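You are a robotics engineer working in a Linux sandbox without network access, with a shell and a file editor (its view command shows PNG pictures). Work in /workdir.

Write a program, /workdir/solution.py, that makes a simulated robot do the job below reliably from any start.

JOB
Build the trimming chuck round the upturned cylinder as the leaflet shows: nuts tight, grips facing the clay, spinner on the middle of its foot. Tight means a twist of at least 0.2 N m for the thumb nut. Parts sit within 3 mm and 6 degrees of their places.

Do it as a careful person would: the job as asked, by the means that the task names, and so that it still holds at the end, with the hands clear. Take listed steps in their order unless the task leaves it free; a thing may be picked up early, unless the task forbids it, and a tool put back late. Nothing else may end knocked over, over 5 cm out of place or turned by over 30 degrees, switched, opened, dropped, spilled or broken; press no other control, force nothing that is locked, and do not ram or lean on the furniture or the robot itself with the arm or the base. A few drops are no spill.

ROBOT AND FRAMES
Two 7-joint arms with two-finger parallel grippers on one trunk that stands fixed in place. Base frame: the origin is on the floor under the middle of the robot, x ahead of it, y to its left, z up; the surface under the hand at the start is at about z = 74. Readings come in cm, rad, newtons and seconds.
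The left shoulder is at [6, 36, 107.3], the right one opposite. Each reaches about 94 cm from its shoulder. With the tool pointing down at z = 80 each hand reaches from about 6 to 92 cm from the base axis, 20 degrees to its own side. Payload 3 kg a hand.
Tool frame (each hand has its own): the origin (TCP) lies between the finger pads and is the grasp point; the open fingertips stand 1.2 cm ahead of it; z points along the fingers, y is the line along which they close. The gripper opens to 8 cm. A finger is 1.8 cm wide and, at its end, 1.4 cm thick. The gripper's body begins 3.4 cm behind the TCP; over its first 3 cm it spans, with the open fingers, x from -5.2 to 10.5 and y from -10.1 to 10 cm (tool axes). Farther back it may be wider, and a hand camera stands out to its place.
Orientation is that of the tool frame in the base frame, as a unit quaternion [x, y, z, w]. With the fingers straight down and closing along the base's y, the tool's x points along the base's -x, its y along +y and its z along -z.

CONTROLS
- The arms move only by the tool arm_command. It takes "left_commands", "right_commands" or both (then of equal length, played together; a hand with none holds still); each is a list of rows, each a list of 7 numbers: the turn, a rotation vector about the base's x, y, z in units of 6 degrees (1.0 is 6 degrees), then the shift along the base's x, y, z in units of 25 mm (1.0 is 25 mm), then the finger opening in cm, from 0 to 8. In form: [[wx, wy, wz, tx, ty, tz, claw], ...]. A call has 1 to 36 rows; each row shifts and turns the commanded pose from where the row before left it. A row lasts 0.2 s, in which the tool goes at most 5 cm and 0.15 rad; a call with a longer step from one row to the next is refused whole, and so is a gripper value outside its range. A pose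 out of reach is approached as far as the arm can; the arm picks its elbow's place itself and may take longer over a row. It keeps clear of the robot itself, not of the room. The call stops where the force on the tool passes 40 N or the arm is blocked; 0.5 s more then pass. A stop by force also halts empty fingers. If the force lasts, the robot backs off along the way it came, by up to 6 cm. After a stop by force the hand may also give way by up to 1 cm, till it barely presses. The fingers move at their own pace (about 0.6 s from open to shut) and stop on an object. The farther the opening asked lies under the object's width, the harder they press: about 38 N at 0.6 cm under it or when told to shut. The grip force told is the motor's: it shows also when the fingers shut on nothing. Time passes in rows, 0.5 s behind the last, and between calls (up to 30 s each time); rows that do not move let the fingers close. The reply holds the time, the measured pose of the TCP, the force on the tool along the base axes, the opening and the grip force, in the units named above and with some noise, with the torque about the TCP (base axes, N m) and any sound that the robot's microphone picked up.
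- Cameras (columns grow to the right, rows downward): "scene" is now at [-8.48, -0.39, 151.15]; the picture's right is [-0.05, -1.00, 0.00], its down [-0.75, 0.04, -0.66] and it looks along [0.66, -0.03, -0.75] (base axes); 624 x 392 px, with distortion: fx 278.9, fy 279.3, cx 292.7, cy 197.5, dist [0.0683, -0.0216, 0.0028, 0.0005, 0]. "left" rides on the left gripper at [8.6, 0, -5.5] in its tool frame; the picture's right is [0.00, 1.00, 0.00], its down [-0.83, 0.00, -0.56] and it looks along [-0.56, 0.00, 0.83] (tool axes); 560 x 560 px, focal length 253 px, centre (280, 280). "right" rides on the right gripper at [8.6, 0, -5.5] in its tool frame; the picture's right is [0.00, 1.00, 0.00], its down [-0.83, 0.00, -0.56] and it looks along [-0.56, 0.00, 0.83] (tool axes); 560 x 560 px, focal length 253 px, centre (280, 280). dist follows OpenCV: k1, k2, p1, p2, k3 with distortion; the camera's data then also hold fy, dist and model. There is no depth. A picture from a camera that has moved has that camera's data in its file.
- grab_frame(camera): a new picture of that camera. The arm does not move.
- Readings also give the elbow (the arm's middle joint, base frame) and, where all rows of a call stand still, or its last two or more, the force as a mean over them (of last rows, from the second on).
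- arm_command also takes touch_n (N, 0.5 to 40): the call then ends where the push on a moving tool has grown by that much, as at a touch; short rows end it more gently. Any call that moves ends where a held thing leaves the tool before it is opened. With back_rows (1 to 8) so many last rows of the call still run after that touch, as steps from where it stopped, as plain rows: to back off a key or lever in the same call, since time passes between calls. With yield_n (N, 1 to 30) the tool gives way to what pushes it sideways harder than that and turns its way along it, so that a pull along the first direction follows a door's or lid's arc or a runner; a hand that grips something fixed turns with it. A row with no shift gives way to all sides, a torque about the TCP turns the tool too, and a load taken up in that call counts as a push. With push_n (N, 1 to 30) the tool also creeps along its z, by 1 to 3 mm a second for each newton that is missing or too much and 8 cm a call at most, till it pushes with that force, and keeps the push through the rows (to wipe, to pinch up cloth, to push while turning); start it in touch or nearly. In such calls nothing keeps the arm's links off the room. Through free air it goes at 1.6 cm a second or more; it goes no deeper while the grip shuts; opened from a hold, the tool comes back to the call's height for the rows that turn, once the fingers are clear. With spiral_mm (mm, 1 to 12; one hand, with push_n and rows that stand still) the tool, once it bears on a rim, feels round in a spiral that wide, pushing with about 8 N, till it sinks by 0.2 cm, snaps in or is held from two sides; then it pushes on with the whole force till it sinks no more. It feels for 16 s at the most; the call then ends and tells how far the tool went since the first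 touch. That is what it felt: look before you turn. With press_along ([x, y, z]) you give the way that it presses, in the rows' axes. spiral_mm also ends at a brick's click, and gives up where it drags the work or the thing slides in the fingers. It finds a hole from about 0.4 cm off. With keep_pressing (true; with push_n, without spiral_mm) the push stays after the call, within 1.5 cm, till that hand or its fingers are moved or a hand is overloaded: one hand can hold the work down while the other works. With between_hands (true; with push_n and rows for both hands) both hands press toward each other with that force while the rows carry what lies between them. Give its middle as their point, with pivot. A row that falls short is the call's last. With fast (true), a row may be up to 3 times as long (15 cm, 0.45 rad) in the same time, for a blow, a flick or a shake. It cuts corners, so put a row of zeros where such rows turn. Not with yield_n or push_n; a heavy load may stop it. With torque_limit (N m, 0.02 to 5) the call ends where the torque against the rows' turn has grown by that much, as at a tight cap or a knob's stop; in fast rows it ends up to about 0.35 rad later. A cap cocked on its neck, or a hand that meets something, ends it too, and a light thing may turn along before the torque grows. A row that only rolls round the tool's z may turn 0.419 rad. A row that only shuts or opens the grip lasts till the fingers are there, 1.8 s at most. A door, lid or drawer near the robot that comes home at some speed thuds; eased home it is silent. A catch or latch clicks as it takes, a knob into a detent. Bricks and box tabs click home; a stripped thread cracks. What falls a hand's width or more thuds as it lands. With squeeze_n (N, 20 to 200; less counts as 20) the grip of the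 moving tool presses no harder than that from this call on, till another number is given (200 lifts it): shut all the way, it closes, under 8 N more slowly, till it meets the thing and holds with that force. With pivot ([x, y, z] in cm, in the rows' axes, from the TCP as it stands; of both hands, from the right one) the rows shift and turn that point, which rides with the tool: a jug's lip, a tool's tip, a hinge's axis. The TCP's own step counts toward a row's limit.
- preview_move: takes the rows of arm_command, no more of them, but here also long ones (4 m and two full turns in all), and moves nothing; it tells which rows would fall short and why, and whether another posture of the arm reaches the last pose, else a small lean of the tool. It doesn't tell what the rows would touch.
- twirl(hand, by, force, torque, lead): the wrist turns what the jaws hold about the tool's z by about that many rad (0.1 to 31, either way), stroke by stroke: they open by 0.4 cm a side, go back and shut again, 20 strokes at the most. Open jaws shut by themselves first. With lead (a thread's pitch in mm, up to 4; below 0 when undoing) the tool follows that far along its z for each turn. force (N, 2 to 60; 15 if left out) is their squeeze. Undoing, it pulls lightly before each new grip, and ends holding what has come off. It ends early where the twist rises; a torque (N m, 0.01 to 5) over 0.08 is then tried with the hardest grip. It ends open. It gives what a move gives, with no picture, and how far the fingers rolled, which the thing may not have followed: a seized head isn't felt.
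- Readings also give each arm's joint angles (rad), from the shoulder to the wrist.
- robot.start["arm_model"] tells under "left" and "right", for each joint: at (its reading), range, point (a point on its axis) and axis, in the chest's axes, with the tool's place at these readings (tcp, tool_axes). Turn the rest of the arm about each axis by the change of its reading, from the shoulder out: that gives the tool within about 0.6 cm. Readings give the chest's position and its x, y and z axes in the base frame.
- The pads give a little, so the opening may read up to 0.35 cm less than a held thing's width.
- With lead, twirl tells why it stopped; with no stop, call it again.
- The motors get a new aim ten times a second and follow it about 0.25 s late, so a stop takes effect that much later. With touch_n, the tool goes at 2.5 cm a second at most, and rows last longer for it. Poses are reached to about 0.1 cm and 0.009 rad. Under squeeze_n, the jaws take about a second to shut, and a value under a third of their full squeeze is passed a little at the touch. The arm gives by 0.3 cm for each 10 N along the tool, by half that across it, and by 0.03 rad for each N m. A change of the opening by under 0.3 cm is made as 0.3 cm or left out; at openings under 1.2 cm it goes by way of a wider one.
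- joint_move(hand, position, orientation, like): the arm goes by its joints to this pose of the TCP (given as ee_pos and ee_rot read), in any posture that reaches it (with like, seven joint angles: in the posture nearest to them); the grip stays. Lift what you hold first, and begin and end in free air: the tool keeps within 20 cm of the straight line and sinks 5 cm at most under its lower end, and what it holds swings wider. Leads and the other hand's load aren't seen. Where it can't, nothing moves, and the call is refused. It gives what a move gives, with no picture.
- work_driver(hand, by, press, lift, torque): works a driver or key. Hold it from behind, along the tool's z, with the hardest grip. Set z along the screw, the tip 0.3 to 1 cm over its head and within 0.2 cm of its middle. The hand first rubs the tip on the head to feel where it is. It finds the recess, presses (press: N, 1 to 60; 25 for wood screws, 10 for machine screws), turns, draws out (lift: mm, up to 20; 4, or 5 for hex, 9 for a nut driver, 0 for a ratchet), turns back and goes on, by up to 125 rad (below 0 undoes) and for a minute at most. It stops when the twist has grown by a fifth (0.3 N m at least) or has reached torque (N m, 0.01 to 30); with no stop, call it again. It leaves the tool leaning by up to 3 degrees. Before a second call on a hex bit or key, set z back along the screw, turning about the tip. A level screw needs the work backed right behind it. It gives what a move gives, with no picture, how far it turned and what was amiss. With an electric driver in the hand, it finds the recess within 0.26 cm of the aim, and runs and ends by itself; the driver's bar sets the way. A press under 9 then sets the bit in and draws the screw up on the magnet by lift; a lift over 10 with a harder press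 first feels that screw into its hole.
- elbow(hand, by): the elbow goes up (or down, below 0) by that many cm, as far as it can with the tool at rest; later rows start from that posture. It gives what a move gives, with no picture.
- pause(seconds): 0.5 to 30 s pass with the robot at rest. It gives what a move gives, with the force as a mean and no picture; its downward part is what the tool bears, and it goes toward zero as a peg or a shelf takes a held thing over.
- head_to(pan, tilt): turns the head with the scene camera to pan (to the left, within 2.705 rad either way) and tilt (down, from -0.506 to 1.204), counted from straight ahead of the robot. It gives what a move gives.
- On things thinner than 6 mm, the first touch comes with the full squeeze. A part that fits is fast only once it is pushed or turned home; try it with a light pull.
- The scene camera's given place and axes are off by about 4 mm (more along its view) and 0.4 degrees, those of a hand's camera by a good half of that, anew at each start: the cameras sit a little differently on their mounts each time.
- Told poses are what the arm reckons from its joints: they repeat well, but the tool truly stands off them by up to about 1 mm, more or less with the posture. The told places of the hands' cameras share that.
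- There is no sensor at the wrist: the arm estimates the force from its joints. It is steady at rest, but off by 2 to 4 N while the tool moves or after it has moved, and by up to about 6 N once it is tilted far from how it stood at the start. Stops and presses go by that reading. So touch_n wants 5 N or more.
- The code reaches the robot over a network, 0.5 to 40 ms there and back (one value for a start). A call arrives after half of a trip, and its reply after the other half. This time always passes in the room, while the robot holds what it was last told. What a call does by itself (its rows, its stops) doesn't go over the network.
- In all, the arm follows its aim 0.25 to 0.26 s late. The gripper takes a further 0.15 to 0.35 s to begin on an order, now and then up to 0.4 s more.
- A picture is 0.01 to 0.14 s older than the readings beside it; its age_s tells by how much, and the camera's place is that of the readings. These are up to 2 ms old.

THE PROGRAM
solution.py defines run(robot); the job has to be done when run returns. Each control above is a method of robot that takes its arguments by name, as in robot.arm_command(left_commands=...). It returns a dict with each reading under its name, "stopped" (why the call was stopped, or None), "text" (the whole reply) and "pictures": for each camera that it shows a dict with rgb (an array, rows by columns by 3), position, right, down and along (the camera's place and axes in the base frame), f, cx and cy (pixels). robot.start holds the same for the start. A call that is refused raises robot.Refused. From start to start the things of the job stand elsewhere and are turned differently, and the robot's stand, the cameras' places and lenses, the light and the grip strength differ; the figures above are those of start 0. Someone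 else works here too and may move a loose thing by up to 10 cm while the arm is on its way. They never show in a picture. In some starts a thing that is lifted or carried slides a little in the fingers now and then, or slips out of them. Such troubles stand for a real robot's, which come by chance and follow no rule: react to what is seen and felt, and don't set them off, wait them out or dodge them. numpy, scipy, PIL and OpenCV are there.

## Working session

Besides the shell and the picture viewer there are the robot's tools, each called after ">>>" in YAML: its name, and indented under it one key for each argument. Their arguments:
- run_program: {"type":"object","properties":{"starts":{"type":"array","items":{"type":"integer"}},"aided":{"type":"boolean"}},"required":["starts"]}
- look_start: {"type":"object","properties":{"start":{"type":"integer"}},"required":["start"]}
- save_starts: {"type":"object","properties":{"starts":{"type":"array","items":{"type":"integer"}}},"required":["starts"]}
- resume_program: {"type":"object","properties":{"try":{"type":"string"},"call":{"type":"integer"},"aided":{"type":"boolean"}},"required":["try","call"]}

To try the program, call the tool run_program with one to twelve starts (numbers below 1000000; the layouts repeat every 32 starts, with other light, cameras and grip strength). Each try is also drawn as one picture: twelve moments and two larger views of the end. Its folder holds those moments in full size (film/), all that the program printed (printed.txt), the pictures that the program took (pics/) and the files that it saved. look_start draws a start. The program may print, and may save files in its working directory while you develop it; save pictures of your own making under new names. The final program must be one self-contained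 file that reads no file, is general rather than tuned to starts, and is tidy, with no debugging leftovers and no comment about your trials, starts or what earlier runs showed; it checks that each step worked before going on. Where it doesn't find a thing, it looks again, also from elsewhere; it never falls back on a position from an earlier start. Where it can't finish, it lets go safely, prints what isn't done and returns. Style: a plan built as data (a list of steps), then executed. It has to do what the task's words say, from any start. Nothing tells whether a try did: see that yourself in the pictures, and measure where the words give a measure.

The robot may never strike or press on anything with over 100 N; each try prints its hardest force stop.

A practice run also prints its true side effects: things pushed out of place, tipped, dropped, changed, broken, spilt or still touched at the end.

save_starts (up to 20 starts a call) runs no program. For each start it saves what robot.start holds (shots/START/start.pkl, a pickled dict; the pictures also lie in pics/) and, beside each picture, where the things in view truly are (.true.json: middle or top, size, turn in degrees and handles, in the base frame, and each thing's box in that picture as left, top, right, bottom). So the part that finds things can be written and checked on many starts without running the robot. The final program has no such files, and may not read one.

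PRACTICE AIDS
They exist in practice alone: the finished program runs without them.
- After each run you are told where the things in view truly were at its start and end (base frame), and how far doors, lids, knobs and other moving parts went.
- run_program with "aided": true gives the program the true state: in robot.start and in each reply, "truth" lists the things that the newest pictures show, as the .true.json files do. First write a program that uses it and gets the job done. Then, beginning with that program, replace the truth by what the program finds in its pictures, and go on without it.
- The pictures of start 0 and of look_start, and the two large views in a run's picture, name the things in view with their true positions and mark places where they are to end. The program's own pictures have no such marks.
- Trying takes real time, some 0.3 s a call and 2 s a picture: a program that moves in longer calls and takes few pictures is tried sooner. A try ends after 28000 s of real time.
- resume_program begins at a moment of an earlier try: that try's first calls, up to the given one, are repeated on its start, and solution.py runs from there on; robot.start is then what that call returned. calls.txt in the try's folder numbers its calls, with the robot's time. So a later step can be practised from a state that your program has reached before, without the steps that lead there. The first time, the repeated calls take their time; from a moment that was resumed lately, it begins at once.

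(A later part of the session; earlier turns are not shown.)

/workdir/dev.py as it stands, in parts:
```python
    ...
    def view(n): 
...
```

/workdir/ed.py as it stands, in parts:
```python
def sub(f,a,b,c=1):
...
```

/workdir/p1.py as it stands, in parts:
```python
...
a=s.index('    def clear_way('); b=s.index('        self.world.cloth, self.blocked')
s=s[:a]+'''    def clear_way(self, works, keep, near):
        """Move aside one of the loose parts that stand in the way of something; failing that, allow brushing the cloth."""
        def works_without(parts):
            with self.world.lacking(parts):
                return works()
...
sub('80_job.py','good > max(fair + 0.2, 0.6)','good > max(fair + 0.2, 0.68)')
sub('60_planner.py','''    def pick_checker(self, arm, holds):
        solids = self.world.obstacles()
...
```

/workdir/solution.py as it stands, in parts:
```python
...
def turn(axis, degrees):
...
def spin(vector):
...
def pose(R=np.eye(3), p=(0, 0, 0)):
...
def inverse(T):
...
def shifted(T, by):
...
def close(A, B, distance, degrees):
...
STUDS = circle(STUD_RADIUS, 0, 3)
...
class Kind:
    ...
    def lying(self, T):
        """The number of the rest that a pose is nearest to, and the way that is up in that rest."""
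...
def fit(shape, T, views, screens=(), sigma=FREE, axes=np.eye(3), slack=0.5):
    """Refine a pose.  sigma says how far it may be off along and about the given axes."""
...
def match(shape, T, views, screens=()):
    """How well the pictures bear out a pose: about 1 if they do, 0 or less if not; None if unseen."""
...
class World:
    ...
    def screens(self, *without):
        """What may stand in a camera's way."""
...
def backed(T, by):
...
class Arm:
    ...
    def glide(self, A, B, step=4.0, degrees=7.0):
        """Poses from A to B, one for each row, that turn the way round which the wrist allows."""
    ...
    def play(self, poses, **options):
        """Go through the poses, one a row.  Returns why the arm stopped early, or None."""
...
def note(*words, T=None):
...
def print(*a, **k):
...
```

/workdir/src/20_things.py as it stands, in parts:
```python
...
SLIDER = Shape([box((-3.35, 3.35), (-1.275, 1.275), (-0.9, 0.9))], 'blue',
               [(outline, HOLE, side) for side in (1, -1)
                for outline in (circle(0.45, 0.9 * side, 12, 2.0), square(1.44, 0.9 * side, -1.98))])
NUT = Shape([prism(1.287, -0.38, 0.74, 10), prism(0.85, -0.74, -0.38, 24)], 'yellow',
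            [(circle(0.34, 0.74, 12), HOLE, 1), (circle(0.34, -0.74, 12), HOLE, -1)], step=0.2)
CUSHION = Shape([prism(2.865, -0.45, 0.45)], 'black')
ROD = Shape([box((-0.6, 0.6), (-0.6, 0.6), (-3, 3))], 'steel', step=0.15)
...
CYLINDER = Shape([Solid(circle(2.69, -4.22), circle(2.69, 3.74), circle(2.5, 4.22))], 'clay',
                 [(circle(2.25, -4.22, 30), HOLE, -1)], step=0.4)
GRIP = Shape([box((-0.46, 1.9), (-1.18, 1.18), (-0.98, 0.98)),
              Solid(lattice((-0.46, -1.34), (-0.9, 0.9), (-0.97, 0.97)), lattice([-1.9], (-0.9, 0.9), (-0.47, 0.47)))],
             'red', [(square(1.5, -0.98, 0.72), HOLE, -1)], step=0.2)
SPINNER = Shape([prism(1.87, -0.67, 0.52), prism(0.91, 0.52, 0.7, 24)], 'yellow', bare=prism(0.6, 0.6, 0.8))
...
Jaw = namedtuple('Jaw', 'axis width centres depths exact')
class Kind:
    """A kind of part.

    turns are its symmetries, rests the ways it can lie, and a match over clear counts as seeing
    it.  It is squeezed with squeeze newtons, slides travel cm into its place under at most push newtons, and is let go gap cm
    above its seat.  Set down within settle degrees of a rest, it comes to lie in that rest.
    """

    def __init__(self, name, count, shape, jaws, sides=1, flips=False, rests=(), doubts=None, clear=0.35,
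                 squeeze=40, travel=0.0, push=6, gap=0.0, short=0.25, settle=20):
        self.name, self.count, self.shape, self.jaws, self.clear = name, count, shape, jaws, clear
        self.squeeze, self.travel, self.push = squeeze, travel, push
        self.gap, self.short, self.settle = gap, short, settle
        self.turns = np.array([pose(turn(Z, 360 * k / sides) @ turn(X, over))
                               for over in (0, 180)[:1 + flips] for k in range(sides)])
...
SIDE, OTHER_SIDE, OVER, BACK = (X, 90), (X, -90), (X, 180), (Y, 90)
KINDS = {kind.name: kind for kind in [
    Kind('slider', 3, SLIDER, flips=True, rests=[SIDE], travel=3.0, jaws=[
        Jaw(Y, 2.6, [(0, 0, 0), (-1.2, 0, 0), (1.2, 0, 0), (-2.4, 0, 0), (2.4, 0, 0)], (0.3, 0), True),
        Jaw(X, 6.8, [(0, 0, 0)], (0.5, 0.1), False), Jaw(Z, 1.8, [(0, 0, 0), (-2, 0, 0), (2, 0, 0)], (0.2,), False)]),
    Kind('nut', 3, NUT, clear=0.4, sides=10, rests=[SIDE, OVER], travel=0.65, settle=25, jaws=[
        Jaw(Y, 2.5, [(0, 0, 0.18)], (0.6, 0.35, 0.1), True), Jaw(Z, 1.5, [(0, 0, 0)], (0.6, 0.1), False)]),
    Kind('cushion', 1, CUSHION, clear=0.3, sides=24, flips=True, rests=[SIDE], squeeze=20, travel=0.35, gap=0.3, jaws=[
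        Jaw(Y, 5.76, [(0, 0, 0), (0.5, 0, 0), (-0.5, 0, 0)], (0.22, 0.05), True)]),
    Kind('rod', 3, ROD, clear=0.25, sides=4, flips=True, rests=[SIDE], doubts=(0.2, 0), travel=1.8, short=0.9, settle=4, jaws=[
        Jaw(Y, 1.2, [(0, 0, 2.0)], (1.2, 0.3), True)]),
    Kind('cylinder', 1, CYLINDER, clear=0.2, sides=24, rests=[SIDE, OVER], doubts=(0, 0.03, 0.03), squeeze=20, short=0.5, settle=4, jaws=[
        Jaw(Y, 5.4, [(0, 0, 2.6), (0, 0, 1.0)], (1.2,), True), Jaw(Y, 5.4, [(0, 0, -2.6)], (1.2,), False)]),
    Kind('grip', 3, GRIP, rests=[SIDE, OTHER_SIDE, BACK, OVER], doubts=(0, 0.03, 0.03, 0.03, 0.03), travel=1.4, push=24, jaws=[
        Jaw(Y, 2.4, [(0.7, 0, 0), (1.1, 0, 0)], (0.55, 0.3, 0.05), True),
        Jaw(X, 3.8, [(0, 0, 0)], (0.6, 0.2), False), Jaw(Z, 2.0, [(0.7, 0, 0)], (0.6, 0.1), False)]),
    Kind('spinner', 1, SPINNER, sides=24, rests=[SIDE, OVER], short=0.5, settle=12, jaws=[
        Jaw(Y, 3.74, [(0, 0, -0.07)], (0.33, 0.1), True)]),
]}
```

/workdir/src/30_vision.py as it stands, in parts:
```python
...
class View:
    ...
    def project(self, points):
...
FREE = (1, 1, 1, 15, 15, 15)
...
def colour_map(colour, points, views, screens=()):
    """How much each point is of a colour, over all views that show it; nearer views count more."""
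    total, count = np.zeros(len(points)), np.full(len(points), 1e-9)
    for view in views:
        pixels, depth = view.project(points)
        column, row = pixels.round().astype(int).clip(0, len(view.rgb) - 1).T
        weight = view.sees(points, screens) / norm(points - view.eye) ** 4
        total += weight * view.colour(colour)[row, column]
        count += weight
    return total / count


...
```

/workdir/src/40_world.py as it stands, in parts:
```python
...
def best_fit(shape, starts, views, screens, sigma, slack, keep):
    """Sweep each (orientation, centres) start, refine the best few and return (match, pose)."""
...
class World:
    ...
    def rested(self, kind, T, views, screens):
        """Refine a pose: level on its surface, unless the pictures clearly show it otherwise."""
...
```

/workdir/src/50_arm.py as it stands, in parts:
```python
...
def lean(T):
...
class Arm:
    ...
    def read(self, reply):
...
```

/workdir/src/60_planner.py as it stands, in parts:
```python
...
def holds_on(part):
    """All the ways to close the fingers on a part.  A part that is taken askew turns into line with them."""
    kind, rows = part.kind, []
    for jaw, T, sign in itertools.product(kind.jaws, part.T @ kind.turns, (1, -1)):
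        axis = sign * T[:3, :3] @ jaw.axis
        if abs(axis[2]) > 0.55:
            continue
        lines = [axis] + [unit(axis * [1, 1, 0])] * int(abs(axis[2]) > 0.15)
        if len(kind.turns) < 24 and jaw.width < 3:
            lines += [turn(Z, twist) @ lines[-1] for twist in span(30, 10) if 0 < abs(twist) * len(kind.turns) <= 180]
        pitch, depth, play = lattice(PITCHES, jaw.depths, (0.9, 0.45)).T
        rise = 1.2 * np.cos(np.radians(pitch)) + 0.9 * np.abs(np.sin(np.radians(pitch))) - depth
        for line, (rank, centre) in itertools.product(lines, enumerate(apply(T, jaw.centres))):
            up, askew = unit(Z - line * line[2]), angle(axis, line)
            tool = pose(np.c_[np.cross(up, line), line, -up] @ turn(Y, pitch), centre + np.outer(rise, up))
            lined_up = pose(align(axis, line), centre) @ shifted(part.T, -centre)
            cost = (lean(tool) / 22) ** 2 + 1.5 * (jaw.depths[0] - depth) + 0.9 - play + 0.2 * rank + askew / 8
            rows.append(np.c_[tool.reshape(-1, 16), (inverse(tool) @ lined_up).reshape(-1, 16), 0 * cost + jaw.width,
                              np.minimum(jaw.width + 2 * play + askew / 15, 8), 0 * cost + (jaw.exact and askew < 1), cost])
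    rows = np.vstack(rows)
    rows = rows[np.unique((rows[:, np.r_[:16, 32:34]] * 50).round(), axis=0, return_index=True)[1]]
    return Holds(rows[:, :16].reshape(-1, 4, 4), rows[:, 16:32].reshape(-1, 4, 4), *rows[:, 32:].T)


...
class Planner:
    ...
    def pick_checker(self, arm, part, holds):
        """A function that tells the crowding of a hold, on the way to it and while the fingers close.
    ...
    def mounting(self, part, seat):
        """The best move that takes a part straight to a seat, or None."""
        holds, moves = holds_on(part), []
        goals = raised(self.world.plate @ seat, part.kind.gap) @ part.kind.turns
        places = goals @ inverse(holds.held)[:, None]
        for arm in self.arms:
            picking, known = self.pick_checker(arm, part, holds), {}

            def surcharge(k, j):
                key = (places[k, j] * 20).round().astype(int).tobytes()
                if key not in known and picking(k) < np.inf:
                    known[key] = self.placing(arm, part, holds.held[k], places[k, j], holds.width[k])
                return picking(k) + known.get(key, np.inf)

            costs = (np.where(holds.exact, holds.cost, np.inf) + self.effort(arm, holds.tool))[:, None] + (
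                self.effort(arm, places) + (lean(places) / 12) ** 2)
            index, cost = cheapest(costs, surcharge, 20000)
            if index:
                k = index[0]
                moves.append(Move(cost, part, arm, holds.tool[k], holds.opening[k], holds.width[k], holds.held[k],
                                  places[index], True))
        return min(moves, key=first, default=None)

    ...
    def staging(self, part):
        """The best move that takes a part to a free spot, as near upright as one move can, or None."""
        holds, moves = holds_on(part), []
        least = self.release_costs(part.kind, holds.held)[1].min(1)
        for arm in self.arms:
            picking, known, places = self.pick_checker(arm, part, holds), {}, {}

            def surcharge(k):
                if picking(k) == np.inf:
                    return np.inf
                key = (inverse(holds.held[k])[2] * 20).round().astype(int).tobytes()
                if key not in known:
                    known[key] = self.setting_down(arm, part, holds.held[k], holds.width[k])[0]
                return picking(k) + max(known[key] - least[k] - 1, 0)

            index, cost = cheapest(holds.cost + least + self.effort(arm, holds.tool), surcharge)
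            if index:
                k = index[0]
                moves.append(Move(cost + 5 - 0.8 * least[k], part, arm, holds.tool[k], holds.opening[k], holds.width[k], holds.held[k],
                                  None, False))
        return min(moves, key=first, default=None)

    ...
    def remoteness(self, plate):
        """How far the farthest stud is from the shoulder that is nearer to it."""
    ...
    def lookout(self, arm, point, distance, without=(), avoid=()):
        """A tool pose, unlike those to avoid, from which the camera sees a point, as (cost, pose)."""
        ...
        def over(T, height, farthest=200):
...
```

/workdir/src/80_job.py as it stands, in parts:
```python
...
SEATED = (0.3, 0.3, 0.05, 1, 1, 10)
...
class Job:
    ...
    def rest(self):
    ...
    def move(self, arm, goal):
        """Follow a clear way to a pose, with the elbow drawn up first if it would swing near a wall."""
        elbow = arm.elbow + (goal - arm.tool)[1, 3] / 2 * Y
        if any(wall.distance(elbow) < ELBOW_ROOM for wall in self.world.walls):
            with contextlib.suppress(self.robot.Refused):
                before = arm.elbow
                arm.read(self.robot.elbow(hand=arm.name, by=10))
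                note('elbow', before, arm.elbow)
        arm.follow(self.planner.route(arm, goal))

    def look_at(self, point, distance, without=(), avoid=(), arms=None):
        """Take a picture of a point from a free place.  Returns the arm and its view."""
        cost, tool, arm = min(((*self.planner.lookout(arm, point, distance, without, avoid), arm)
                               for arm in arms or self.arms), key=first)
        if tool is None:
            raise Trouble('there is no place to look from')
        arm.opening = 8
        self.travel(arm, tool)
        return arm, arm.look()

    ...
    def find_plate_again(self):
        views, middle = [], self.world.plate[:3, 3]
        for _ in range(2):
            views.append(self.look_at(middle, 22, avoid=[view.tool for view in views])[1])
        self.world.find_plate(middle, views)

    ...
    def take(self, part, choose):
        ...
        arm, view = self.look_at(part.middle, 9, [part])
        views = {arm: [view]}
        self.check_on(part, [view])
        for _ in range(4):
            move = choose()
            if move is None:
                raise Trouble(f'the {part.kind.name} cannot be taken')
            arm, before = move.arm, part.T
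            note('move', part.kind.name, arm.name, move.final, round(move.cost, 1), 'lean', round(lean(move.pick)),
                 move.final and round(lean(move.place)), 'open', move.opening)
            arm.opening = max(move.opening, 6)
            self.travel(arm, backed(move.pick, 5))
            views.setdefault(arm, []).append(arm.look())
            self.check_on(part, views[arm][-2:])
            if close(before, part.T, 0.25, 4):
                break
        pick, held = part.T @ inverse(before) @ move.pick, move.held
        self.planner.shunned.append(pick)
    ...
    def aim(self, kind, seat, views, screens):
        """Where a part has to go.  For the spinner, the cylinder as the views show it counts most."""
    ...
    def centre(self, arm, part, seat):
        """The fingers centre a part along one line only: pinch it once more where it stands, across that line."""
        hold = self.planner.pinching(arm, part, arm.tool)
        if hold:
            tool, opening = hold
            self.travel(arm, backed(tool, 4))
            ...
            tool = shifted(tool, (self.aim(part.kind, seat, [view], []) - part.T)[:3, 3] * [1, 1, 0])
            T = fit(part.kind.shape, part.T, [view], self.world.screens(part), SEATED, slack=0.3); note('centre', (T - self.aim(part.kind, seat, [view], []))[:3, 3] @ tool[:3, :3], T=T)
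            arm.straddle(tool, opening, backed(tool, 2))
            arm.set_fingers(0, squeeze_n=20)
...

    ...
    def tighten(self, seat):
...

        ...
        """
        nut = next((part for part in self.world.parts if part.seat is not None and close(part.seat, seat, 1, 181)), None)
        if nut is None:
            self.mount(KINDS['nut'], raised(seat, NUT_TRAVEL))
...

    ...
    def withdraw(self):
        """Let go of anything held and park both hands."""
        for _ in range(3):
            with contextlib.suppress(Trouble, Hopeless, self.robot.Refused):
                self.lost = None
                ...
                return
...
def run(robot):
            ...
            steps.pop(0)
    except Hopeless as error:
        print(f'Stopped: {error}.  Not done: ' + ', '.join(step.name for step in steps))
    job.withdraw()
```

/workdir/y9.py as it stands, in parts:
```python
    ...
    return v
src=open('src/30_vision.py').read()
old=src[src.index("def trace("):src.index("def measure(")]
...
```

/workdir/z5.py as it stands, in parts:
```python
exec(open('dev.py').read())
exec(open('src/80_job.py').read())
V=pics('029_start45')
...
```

```bash
cd /workdir && cat src/40_world.py
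```

```text
# ---------------------------------------------------------------------- what is on the table

class Trouble(Exception):
    """Something did not go as planned."""


class Moved(Trouble):
    """The plate has to be found again."""


class Hopeless(Exception):
    """The job cannot be finished."""


class Part:
    """A part: loose at pose T, or mounted, with its seat given in the plate's frame.

    In a hand, T is its pose in the tool frame, and seen is the pose that best fits its picture:
    the two differ because the grip squashes it.
    """

    def __init__(self, kind, T):
        self.kind, self.T, self.seat, self.seen = kind, T, None, T

    def solids(self):
        return self.kind.shape.at(self.T)

    @property
    def middle(self):
        return self.T[:3, 3]

    @property
    def upright(self):
        return self.kind.lying(self.T)[0] == 0


def peaks(values, points, spacing, least):
    """The points of highest value, some way apart, best first."""
    values = values.copy()
    while values.max() > least:
        best = points[values.argmax()]
        yield best
        values[norm(points - best) < spacing] = least


def table_points(step, height):
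    """A grid over the table, and the shape of a picture of it."""
    xs, ys = np.arange(31, 102, step), np.arange(-84, 84, step)
    return lattice(xs, ys, [height]), (len(xs), len(ys))


def views_of(point, views, screens=(), count=3):
    """The nearest views that show a point."""
    around = point + circle(1.0, 0.5, 6)
    showing = [view for view in views if view.sees(around, screens).mean() > 0.6]
    return sorted(showing, key=lambda view: norm(view.eye - point))[:count]


def best_fit(shape, starts, views, screens, sigma, slack, keep):
    """Sweep each (orientation, centres) start, refine the best few and return (match, pose)."""
    swept = []
    for R, centres in starts:
        scores = sweep(shape, R, centres, views, screens, slack / 2)
        swept.append((scores.max(), pose(R, centres[scores.argmax()])))
    fitted = [fit(shape, T, views, screens, sigma, slack=slack) for _, T in sorted(swept, key=first, reverse=True)[:keep]]
    return max(((match(shape, T, views, screens) or -1, T) for T in fitted), key=first)


def first(pair):
    return pair[0]


class World:
    """The plate, the parts and whatever the hands must keep clear of."""

    def __init__(self):
        self.plate, self.plate_solids, self.parts = None, [], []
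        self.boards, self.furniture, self.walls, self.cloth = [], [], [], []
        self.leaflet, self.slots = None, []

    def set_plate(self, T):
        self.plate, self.plate_solids = T, PLATE.at(T)
        for part in self.parts:
            if part.seat is not None:
                part.T = T @ part.seat

    def screens(self, *without):
        """What may stand in a camera's way."""
        return self.plate_solids + self.clutter(*without)

    def clutter(self, *without):
        return self.furniture + [solid for part in self.parts if part not in without for solid in part.solids()]

    @contextlib.contextmanager
    def lacking(self, parts):
        """The table as it would be without some parts."""
        everything, self.parts = self.parts, [part for part in self.parts if part not in parts]
        yield
        self.parts = everything

    def loose(self, kind=None):
        return [part for part in self.parts if part.seat is None and kind in (None, part.kind)]

    def obstacles(self, *without):
        return self.screens(*without) + self.boards + self.walls + self.cloth + [TABLE_TOP]

    def ground(self, points):
        """The height of the surface under each point."""
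        heights = np.full(len(points), TABLE)
        for solid in self.boards + self.plate_solids[:1]:
            over = solid.distance(points * [1, 1, 0] + solid.centre[2] * Z) < 0
            heights[over] = solid.corners[:, 2].max()
        return heights

    def find_boards(self, views):
        """Find the two boards and the rack on the left one.  Returns the point between them."""
        points, shape = table_points(1.0, TABLE + BOARD_HEIGHT)
        wood = cv2.blur(colour_map('wood', points, views).reshape(shape), (21, 27)).ravel()
        boards = []
        for middle in itertools.islice(peaks(wood, points, 30, 0.35), 2):
            starts = [(turn(Z, yaw), middle + lattice(span(4, 0.5), span(4, 0.5), [0])) for yaw in range(-44, 45, 4)]
            boards.append(best_fit(BOARD, starts, views_of(middle, views, count=4), (), LEVEL, 1.0, 3)[1])
        if len(boards) < 2:
            raise Trouble('the boards were not found')
        left = max(boards, key=lambda T: T[1, 3])
        self.boards = [solid for T in boards for solid in BOARD.at(T)]
        self.furniture = [solid.at(left) for solid in [RACK] + PEGS] + [self.leaflet] * bool(self.leaflet)
        self.slots = [left @ slot for slot in ROD_SLOTS]
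        return (boards[0][:3, 3] + boards[1][:3, 3]) / 2

    def find_fixtures(self, views):
        """Find the boards, the plate between them, the leaflet, the walls and the cloth."""
        self.leaflet = None
        self.find_plate(self.find_boards(views), views)
        middle = self.plate[:3, 3] * [1, 1, 0] + [25, 0, TABLE]
        starts = [(turn(Z, yaw), middle + lattice(span(10, 0.5), span(10, 0.5), [0])) for yaw in range(-12, 13, 3)]
        leaflet = best_fit(LEAFLET, starts, views_of(middle - 10 * X, views, count=6), (), LEVEL, 1.0, 3)[1]
        self.leaflet = LEAFLET.at(leaflet)[0]
        self.furniture.append(self.leaflet)
        self.walls = [box((leaflet[0, 3] + 9, 300), (-300, 300), (0, 300), berth=(1, 3))]

        points, shape = table_points(1.0, TABLE)
        purple = (colour_map('purple', points, views).reshape(shape) > 0.5).sum(0) > 8
        if purple.any():
            self.walls.append(box((-100, 300), (-300, points[:shape[1], 1][purple].max()), (0, 300), berth=(1, 4)))
        self.cloth = []
        self.find_cloth(views)

    def find_plate(self, near, views):
        """Look for the plate around a point: by its rim, then by its studs and rails."""
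        middle = near * [1, 1, 0] + (TABLE + PLATE_HEIGHT) * Z
        views = views_of(middle, views, self.furniture, 4)
        for reach, step, yaws in ((12, 0.5, [0]), (1, 0.25, range(-60, 60, 3))):
            starts = [(turn(Z, yaw), middle + lattice(span(reach, step), span(reach, step), [0])) for yaw in yaws]
            good, T = best_fit(PLATE, starts, views, self.furniture, LEVEL, 2 * step, 4)
            middle = T[:3, 3]
        if good < 0.1:
            raise Trouble('the plate was not found')
        if self.plate is not None:
            T = min((T @ pose(turn(Z, way)) for way in WAYS), key=lambda twin: apart(twin, self.plate)[1])
        self.set_plate(T)

    def refit_plate(self, views, screens):
        """Measure the plate anew in close views, by its rings."""
        level = pose(turn(Z, bearing(self.plate[:, 0])), [*self.plate[:2, 3], TABLE + PLATE_HEIGHT])
        found = []
        for start in (level, fit(PLATE, level, views, screens, LEVEL, slack=0.8)):
            before = screens + PLATE.at(start)[1:]
            T = fit(RINGS, start, views, before, (0.3, 0.3, 0.1, 0.2, 0.2, 2), slack=0.2)
            found.append(((match(RINGS, T, views, before) or -1) + (match(PLATE, T, views, screens) or 0), T))
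        good, T = max(found, key=first)
        note('plate', round(good, 2), *np.round(apart(T, self.plate), 2))
        if good < 0.2:
            raise Moved('the plate is not where it was')
        self.set_plate(T)

    def find_cloth(self, views):
        """Wrap each large yellow heap, sector by sector, in solids that rise from its rim."""
        points, shape = table_points(1.0, TABLE + 1)
        yellow = colour_map('yellow', points, views, self.furniture).reshape(shape) > 0.5
        heaps, _ = ndimage.label(ndimage.binary_opening(ndimage.binary_fill_holes(yellow), np.ones((3, 3))))
        points[:, 2] += np.minimum(1.5 * ndimage.distance_transform_edt(heaps), 4).ravel()
        for heap in np.flatnonzero(np.bincount(heaps.ravel())[1:] > 80) + 1:
            tops = points[heaps.ravel() == heap]
            for way in range(0, 360, 45):
                sector = tops[np.abs(wrap(bearing((tops - tops.mean(0)).T) - way)) < 30]
                feet = (sector[:, None] * [1, 1, 0] + square(0.6, TABLE - 3)).reshape(-1, 3)
                self.cloth += [Solid(sector, feet, berth=(-0.8, 1))] if len(sector) else []

    def slot_at(self, kind, point):
        return next((slot for slot in self.slots if kind.shape is ROD and norm(slot[:3, 3] - point) < 1), None)

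    def locate(self, kind, near, views, screens, reach=1.5):
        """The likeliest pose of a part of some kind near a point, as (match, pose)."""
        views = views_of(near, views, screens)
        if not views:
            return -1, pose(p=near)
        if self.slot_at(kind, near) is not None:
            slot = self.slot_at(kind, near)
            start = slot[:3, :3], slot[:3, 3] + lattice(span(0.6, 0.1), span(0.6, 0.1), [0])
            good, T = best_fit(ROD, [start], views, screens, (0.3, 0.3, 0.003, 0.01, 0.01, 3), 0.2, 1)
            return good + 0.15, T
        screens = [solid for solid in screens if any(
            solid.hides(view.eye, near[None], kind.shape.radius + reach)[0] for view in views)]
        grid = near * [1, 1, 0] + lattice(span(reach, 0.25), span(reach, 0.25), [0])
        around = circle(kind.shape.radius, 0, 24)
        heights = self.ground(near + around)
        stances = [(np.eye(3), grid + self.ground(grid)[:, None] * Z)]
        if np.ptp(heights) > 0:
            edge = unit(np.cross((heights - heights.mean()) @ around, Z))
            stances += [(turn(edge, tilt), grid + heights.min() * Z) for tilt in (12, 24)]
        found = []
        for rest, orientations in enumerate(kind.orientations):
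            starts = [(tilt @ R, feet + kind.height(tilt @ R) * Z)
                      for tilt, feet in stances[:1 if rest else None] for R in orientations]
            found.append(self.rested(kind, best_fit(kind.shape, starts, views, screens, FREE, 0.5, 3)[1], views, screens))
        return max(((good - kind.doubts[kind.lying(T)[0]], T) for good, T in found), key=first)

    def rested(self, kind, T, views, screens):
        """Refine a pose: level on its surface, unless the pictures clearly show it otherwise."""
        T = fit(kind.shape, T, views, screens)
        under = self.ground(apply(T, kind.shape.corners))
        R = align(kind.lying(T)[1], Z) @ T[:3, :3]
        ray = T[:3, 3] - np.mean([view.eye for view in views], 0)
        middle = T[:3, 3] + ray * (under.max() + kind.height(R) - T[2, 3]) / ray[2]
        level = fit(kind.shape, pose(R, middle), views, screens, LEVEL)
        good, tilted = (match(kind.shape, guess, views, screens) or -1 for guess in (level, T))
        tilted -= (0.05 if np.ptp(under) > 0 else 0.2) + (apply(T, kind.shape.corners)[:, 2].min() < under.min() - 0.5)
        good, T = (good, level) if good > tilted else (tilted, T)
        sunk = max([(solid.distance(apply(T, 0.7 * kind.shape.skin)) < -0.05).mean() for solid in screens] + [0])
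        return good - (sunk > 0.45), T

    def follow(self, part, views):
        """Measure a loose part anew in close views.  Returns whether it is still there."""
        kind, screens = part.kind, self.screens(part)
        good, T = self.locate(kind, part.middle, views, screens)
        if self.slot_at(kind, part.middle) is None:
            again, near = self.rested(kind, part.T, views, screens)
            good, T = max((again - kind.doubts[kind.lying(near)[0]] * (kind.shape is not ROD), near), (good, T), key=first)
        latest = match(kind.shape, T, views[-1:], screens)
        good = good if latest is None else min(good, latest + 0.25)
        note('follow', kind.name, round(good, 2), *np.round(apart(kind.twin(T, part.T), part.T), 2), T=T)
        if good > kind.clear:
            part.T = kind.twin(T, part.T)
        return good > kind.clear

    def spots(self, kind, views, screens):
        """Where a part of some kind may be: by its colour, or, if it is a rod, in the rack or by its outline."""
        points, shape = table_points(5 if kind.shape is ROD else 0.5, 0)
        points[:, 2] = self.ground(points) + kind.height(np.eye(3))
        if kind.shape is not ROD:
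            tint = colour_map(kind.shape.colour, points, views, screens).reshape(shape)
            size = 2 * int(1.2 * kind.shape.radius) + 1
            values = (cv2.blur(tint, (size, size)) - cv2.blur(tint, (3 * size + 2,) * 2)).ravel()
        else:
            yield from (slot[:3, 3] for slot in self.slots)
            values = np.zeros(len(points))
            for k, middle in enumerate(points):
                near = views_of(middle, views, screens, 2)
                tile = middle * [1, 1, 0] + lattice(span(2.5, 0.25), span(2.5, 0.25), [0])
                tile[:, 2] = self.ground(tile)
                for R in itertools.chain(*kind.orientations) if near else ():
                    scores = sweep(kind.shape, R, tile + kind.height(R) * Z, near, screens)
                    if scores.max() > values[k]:
                        values[k], points[k] = scores.max(), tile[scores.argmax()] + kind.height(R) * Z
        for solid in self.walls + self.cloth + [self.leaflet]:
            values[solid.distance(points) < 0.8] = 0
        values[np.abs(points[:, 1] - self.plate[1, 3]) > TABLE_REACH] = 0
        yield from peaks(values, points, 2.2, 0.12)

    def search(self, kind, views):
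        """Look in the views for the parts of a kind that are missing.  Returns how many still are."""
        missing = kind.count - sum(part.kind is kind for part in self.parts)
        screens, found = self.screens(), []
        spots = (spot for spot in self.spots(kind, views, screens) if not self.taken(spot, 0.4))
        for spot in itertools.islice(spots, 3 * missing + (9 if kind.shape is ROD else 3) if missing else 0):
            if any(good > kind.clear and kind.shape.distance(apply(inverse(T), spot)) < 0.5 for good, T in found):
                continue
            found.append(self.locate(kind, spot, views, screens))
            if sum(good > kind.clear + 0.15 for good, _ in found) == missing:
                break
        for good, T in sorted(found, key=first, reverse=True):
            if missing and good > kind.clear and not self.taken(T[:3, 3], 0.4):
                self.parts.append(Part(kind, T))
                missing -= 1
        return missing

    def taken(self, point, margin):
        return any(part.kind.shape.distance(apply(inverse(part.T), point)) < margin for part in self.parts)
```

```bash
cd /workdir && cat > e1.py <<'EOF'
from ed import sub
sub('80_job.py', """                before = arm.elbow
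                arm.read(self.robot.elbow(hand=arm.name, by=10))
                note('elbow', before, arm.elbow)
""", """                arm.read(self.robot.elbow(hand=arm.name, by=10))
                note('elbow', arm.elbow)
""")
sub('80_job.py', """'lean', round(lean(move.pick)),
                 move.final and""", """'lean', round(lean(move.pick)), move.final and""")
sub('80_job.py', """            T = fit(part.kind.shape, part.T, [view], self.world.screens(part), SEATED, slack=0.3); note('centre', (T - self.aim(part.kind, seat, [view], []))[:3, 3] @ tool[:3, :3], T=T)
""", """            note('centre', ((T := fit(part.kind.shape, part.T, [view], self.world.screens(part), SEATED, slack=0.3)) - self.aim(part.kind, seat, [view], []))[:3, 3] @ tool[:3, :3], T=T)
""")
sub('50_arm.py', """        for _ in range(2):
            if not close(self.tool, T, 0.025, 0.3):""", """        for _ in range(3):
            if not close(self.tool, T, 0.025, 0.3):""")
sub('20_things.py', """    turns are its symmetries, rests the ways it can lie, and a match over clear counts as seeing
    it.  It is squeezed with squeeze newtons, slides travel cm into its place under at most push newtons, and is let go gap cm
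    above its seat.  Set down within settle degrees of a rest, it comes to lie in that rest.
""", """    turns are its symmetries and rests the ways it can lie.  A match that is over clear, less the
    doubt about its rest, counts as seeing it.  It is squeezed with squeeze newtons, slides travel cm
    into its place under push newtons, and is let go gap cm above its seat, or at most short cm
    higher.  Set down within settle degrees of a rest, it comes to lie in that rest.
""")
sub('20_things.py', """    Kind('rod', 3, ROD, clear=0.25, sides=4, flips=True, rests=[SIDE], doubts=(0.2, 0), travel=1.8, short=0.9, settle=4, jaws=[
        Jaw(Y, 1.2, [(0, 0, 2.0)], (1.2, 0.3), True)]),
    Kind('cylinder', 1, CYLINDER, clear=0.2, sides=24, rests=[SIDE, OVER], doubts=(0, 0.03, 0.03), squeeze=20, short=0.5, settle=4, jaws=[
        Jaw(Y, 5.4, [(0, 0, 2.6), (0, 0, 1.0)], (1.2,), True), Jaw(Y, 5.4, [(0, 0, -2.6)], (1.2,), False)]),
    Kind('grip', 3, GRIP, rests=[SIDE, OTHER_SIDE, BACK, OVER], doubts=(0, 0.03, 0.03, 0.03, 0.03), travel=1.4, push=24, jaws=[
        Jaw(Y, 2.4, [(0.7, 0, 0), (1.1, 0, 0)], (0.55, 0.3, 0.05), True),
        Jaw(X, 3.8, [(0, 0, 0)], (0.6, 0.2), False), Jaw(Z, 2.0, [(0.7, 0, 0)], (0.6, 0.1), False)]),
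    Kind('spinner', 1, SPINNER, sides=24, rests=[SIDE, OVER], short=0.5, settle=12, jaws=[
        Jaw(Y, 3.74, [(0, 0, -0.07)], (0.33, 0.1), True)]),
""", """    Kind('rod', 3, ROD, clear=0.25, sides=4, flips=True, rests=[SIDE], doubts=(0.2, 0),
         travel=1.8, short=0.9, settle=4,
         jaws=[Jaw(Y, 1.2, [(0, 0, 2.0)], (1.2, 0.3), True)]),
    Kind('cylinder', 1, CYLINDER, clear=0.2, sides=24, rests=[SIDE, OVER], doubts=(0, 0.03, 0.03),
         squeeze=20, short=0.5, settle=4,
         jaws=[Jaw(Y, 5.4, [(0, 0, 2.6), (0, 0, 1.0)], (1.2,), True),
               Jaw(Y, 5.4, [(0, 0, -2.6)], (1.2,), False)]),
    Kind('grip', 3, GRIP, rests=[SIDE, OTHER_SIDE, BACK, OVER], doubts=(0, 0.03, 0.03, 0.03, 0.03),
         travel=1.4, push=24,
         jaws=[Jaw(Y, 2.4, [(0.7, 0, 0), (1.1, 0, 0)], (0.55, 0.3, 0.05), True),
               Jaw(X, 3.8, [(0, 0, 0)], (0.6, 0.2), False),
               Jaw(Z, 2.0, [(0.7, 0, 0)], (0.6, 0.1), False)]),
    Kind('spinner', 1, SPINNER, sides=24, rests=[SIDE, OVER], short=0.5, settle=12,
         jaws=[Jaw(Y, 3.74, [(0, 0, -0.07)], (0.33, 0.1), True)]),
""")
sub('20_things.py', """    Kind('slider', 3, SLIDER, flips=True, rests=[SIDE], travel=3.0, jaws=[
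        Jaw(Y, 2.6, [(0, 0, 0), (-1.2, 0, 0), (1.2, 0, 0), (-2.4, 0, 0), (2.4, 0, 0)], (0.3, 0), True),
        Jaw(X, 6.8, [(0, 0, 0)], (0.5, 0.1), False), Jaw(Z, 1.8, [(0, 0, 0), (-2, 0, 0), (2, 0, 0)], (0.2,), False)]),
    Kind('nut', 3, NUT, clear=0.4, sides=10, rests=[SIDE, OVER], travel=0.65, settle=25, jaws=[
        Jaw(Y, 2.5, [(0, 0, 0.18)], (0.6, 0.35, 0.1), True), Jaw(Z, 1.5, [(0, 0, 0)], (0.6, 0.1), False)]),
    Kind('cushion', 1, CUSHION, clear=0.3, sides=24, flips=True, rests=[SIDE], squeeze=20, travel=0.35, gap=0.3, jaws=[
        Jaw(Y, 5.76, [(0, 0, 0), (0.5, 0, 0), (-0.5, 0, 0)], (0.22, 0.05), True)]),
""", """    Kind('slider', 3, SLIDER, flips=True, rests=[SIDE], travel=3.0,
         jaws=[Jaw(Y, 2.6, [(0, 0, 0), (-1.2, 0, 0), (1.2, 0, 0), (-2.4, 0, 0), (2.4, 0, 0)], (0.3, 0), True),
               Jaw(X, 6.8, [(0, 0, 0)], (0.5, 0.1), False),
               Jaw(Z, 1.8, [(0, 0, 0), (-2, 0, 0), (2, 0, 0)], (0.2,), False)]),
    Kind('nut', 3, NUT, clear=0.4, sides=10, rests=[SIDE, OVER], travel=0.65, settle=25,
         jaws=[Jaw(Y, 2.5, [(0, 0, 0.18)], (0.6, 0.35, 0.1), True),
               Jaw(Z, 1.5, [(0, 0, 0)], (0.6, 0.1), False)]),
    Kind('cushion', 1, CUSHION, clear=0.3, sides=24, flips=True, rests=[SIDE], squeeze=20, travel=0.35, gap=0.3,
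         jaws=[Jaw(Y, 5.76, [(0, 0, 0), (0.5, 0, 0), (-0.5, 0, 0)], (0.22, 0.05), True)]),
""")
EOF
python3 e1.py && cat > final.sh <<'EOF'
#!/bin/bash
# ./final.sh -> solution.py without the development aids
cd /workdir; python3 - <<'PY'
import glob, re
parts = [open(f).read().strip('\n') for f in sorted(glob.glob('src/[0-8]*.py'))]
text = '\n\n\n'.join(parts) + '\n'
text = ''.join(l for l in text.splitlines(True) if not re.match(r'\s*note\(', l))
open('solution.py', 'w').write(text)
PY
python3 -m py_compile solution.py && wc -l solution.py && md5sum solution.py
EOF
chmod +x final.sh && ./final.sh && awk 'length>120{print FNR": "length": "$0}' solution.py; python3 -m pyflakes solution.py; python3 -m pycodestyle --version; grep -n "note" solution.py
```

```text
1892 solution.py
e6f60464b6fe9f16a828393290aa6308  solution.py
619: 121:         camera.mount, plate = pose(spin(change[3:6]), change[:3]), shifted(start, change[6:9]) @ pose(turn(Z, change[9]))
687: 122:     fitted = [fit(shape, T, views, screens, sigma, slack=slack) for _, T in sorted(swept, key=first, reverse=True)[:keep]]
837: 122:             found.append(self.rested(kind, best_fit(kind.shape, starts, views, screens, FREE, 0.5, 3)[1], views, screens))
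860: 123:             good, T = max((again - kind.doubts[kind.lying(near)[0]] * (kind.shape is not ROD), near), (good, T), key=first)
1080: 124:                               np.minimum(jaw.width + 2 * play + askew / 15, 8), 0 * cost + (jaw.exact and askew < 1), cost])
1240: 135:                 moves.append(Move(cost + 5 - 0.8 * least[k], part, arm, holds.tool[k], holds.opening[k], holds.width[k], holds.held[k],
1276: 121:         """How to draw the plate nearer by a stud, which it trails: (arm, tool, shift, the plate's new pose), or None."""
1278: 123:         for stud, heading, length in itertools.product(STUDS @ plate[:3, :3].T, range(120, 241, 10), np.arange(2, 7, 0.5)):
1283: 122:             if close(moved, origin, *PLATE_LEEWAY) and room > 0.6 and self.remoteness(moved) < self.remoteness(plate) - 1:
1330: 127:             ways.append([over(start, height), over(start, height, farthest), over(goal, height, farthest), over(goal, height)])
1331: 133:         ways += [[over(backed(start, 8), 90 + hang, farthest), over(backed(goal, 8), 90 + hang, farthest)] for farthest in (200, 55)]
1670: 123:         """Move aside one of the loose parts that stand in the way of something; failing that, allow brushing the cloth."""
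1696: 123:             arm.play([arm.tool] * 4 + arm.glide(arm.tool, shifted(arm.tool, shift), 0.3), push_n=7, press_along=[0, 0, -1])
1819: 121:         nut = next((part for part in self.world.parts if part.seat is not None and close(part.seat, seat, 1, 181)), None)
python3.13: No module named pyflakes
python3.13: No module named pycodestyle
```

```bash
cd /workdir && cat > e2.py <<'EOF'
from ed import sub
sub('30_vision.py', """        camera.mount, plate = pose(spin(change[3:6]), change[:3]), shifted(start, change[6:9]) @ pose(turn(Z, change[9]))
""", """        camera.mount = pose(spin(change[3:6]), change[:3])
        plate = shifted(start, change[6:9]) @ pose(turn(Z, change[9]))
""")
sub('40_world.py', """    fitted = [fit(shape, T, views, screens, sigma, slack=slack) for _, T in sorted(swept, key=first, reverse=True)[:keep]]
""", """    swept.sort(key=first, reverse=True)
    fitted = [fit(shape, T, views, screens, sigma, slack=slack) for _, T in swept[:keep]]
""")
sub('40_world.py', """            found.append(self.rested(kind, best_fit(kind.shape, starts, views, screens, FREE, 0.5, 3)[1], views, screens))
""", """            rough = best_fit(kind.shape, starts, views, screens, FREE, 0.5, 3)[1]
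            found.append(self.rested(kind, rough, views, screens))
""")
sub('40_world.py', """            good, T = max((again - kind.doubts[kind.lying(near)[0]] * (kind.shape is not ROD), near), (good, T), key=first)
""", """            doubt = 0 if kind.shape is ROD else kind.doubts[kind.lying(near)[0]]
            good, T = max((again - doubt, near), (good, T), key=first)
""")
sub('60_planner.py', """            rows.append(np.c_[tool.reshape(-1, 16), (inverse(tool) @ lined_up).reshape(-1, 16), 0 * cost + jaw.width,
                              np.minimum(jaw.width + 2 * play + askew / 15, 8), 0 * cost + (jaw.exact and askew < 1), cost])
""", """            opening = np.minimum(jaw.width + 2 * play + askew / 15, 8)
            width, exact = np.full(len(cost), jaw.width), np.full(len(cost), jaw.exact and askew < 1)
            rows.append(np.c_[tool.reshape(-1, 16), (inverse(tool) @ lined_up).reshape(-1, 16),
                              width, opening, exact, cost])
""")
sub('60_planner.py', """holds.tool[k], holds.opening[k], holds.width[k], holds.held[k],
                                  None, False))""", """holds.tool[k], holds.opening[k],
                                  holds.width[k], holds.held[k], None, False))""")
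sub('60_planner.py', '''"""How to draw the plate nearer by a stud, which it trails: (arm, tool, shift, the plate's new pose), or None."""''',
 '''"""How to draw the plate nearer by a stud, which it trails: (arm, tool, shift, its new pose), or None."""''')
sub('60_planner.py', """        for stud, heading, length in itertools.product(STUDS @ plate[:3, :3].T, range(120, 241, 10), np.arange(2, 7, 0.5)):
""", """        studs, wanted = STUDS @ plate[:3, :3].T, self.remoteness(plate) - 1
        for stud, heading, length in itertools.product(studs, range(120, 241, 10), np.arange(2, 7, 0.5)):
""")
sub('60_planner.py', "room > 0.6 and self.remoteness(moved) < self.remoteness(plate) - 1:", "room > 0.6 and self.remoteness(moved) < wanted:")
sub('60_planner.py', """            ways.append([over(start, height), over(start, height, farthest), over(goal, height, farthest), over(goal, height)])
        ways += [[over(backed(start, 8), 90 + hang, farthest), over(backed(goal, 8), 90 + hang, farthest)] for farthest in (200, 55)]
""", """            ways.append([over(start, height), over(start, height, farthest),
                         over(goal, height, farthest), over(goal, height)])
        ways += [[over(backed(T, 8), 90 + hang, farthest) for T in (start, goal)] for farthest in (200, 55)]
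""")
sub('80_job.py', '''"""Move aside one of the loose parts that stand in the way of something; failing that, allow brushing the cloth."""''',
 '''"""Move aside a loose part that stands in the way of something; failing that, allow brushing the cloth."""''')
sub('80_job.py', """            arm.play([arm.tool] * 4 + arm.glide(arm.tool, shifted(arm.tool, shift), 0.3), push_n=7, press_along=[0, 0, -1])
""", """            stroke = arm.glide(arm.tool, shifted(arm.tool, shift), 0.3)
            arm.play([arm.tool] * 4 + stroke, push_n=7, press_along=[0, 0, -1])
""")
sub('80_job.py', """        nut = next((part for part in self.world.parts if part.seat is not None and close(part.seat, seat, 1, 181)), None)
""", """        mounted = [part for part in self.world.parts if part.seat is not None]
        nut = next((part for part in mounted if close(part.seat, seat, 1, 181)), None)
""")
sub('80_job.py', """    except Hopeless as error:
        print(f'Stopped""", """    except Exception as error:
        note('EXC', traceback.format_exc()[-1500:])
        print(f'Stopped""")
EOF
python3 e2.py && ./final.sh && awk 'length>120{print FNR": "length": "$0}' solution.py
python3 - <<'EOF'
import ast,re,collections
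src=open('/workdir/solution.py').read()
tree=ast.parse(src)
names=collections.Counter(re.findall(r'[A-Za-z_]\w*',src))
for n in ast.walk(tree):
    if isinstance(n,(ast.FunctionDef,ast.ClassDef)) and names[n.name]<2: print('unused def',n.name)
    if isinstance(n,ast.Name) and isinstance(n.ctx,ast.Store) and names[n.id]<2: print('unused',n.id,n.lineno)
    if isinstance(n,ast.Attribute) and isinstance(n.ctx,ast.Store) and names[n.attr]<2: print('unused attr',n.attr)
for f in ast.walk(tree):
    if isinstance(f,ast.FunctionDef):
        st={n.id for n in ast.walk(f) if isinstance(n,ast.Name) and isinstance(n.ctx,ast.Store)}|{a.arg for a in f.args.args}
        ld={n.id for n in ast.walk(f) if isinstance(n,ast.Name) and isinstance(n.ctx,ast.Load)}
        if st-ld-{'_','self'}: print(f.name,st-ld-{'_','self'})
EOF
```

```text
1902 solution.py
56169c63dd76e7dc237a581ae0b01093  solution.py
unused def run
colour_map {'depth'}
staging {'places'}
look_at {'cost'}
```

```bash
cd /workdir && cat > e3.py <<'EOF'
from ed import sub
sub('30_vision.py', """        pixels, depth = view.project(points)
        column, row = pixels.round().astype(int).clip(0, len(view.rgb) - 1).T
""", """        column, row = view.project(points)[0].round().astype(int).clip(0, len(view.rgb) - 1).T
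""")
sub('60_planner.py', "picking, known, places = self.pick_checker(arm, part, holds), {}, {}", "picking, known = self.pick_checker(arm, part, holds), {}")
sub('80_job.py', """        cost, tool, arm = min(((*self.planner.lookout(arm, point, distance, without, avoid), arm)
                               for arm""", """        _, tool, arm = min(((*self.planner.lookout(arm, point, distance, without, avoid), arm)
                            for arm""")
EOF
python3 e3.py && ./build.sh
```

```text
1977 solution.py
```

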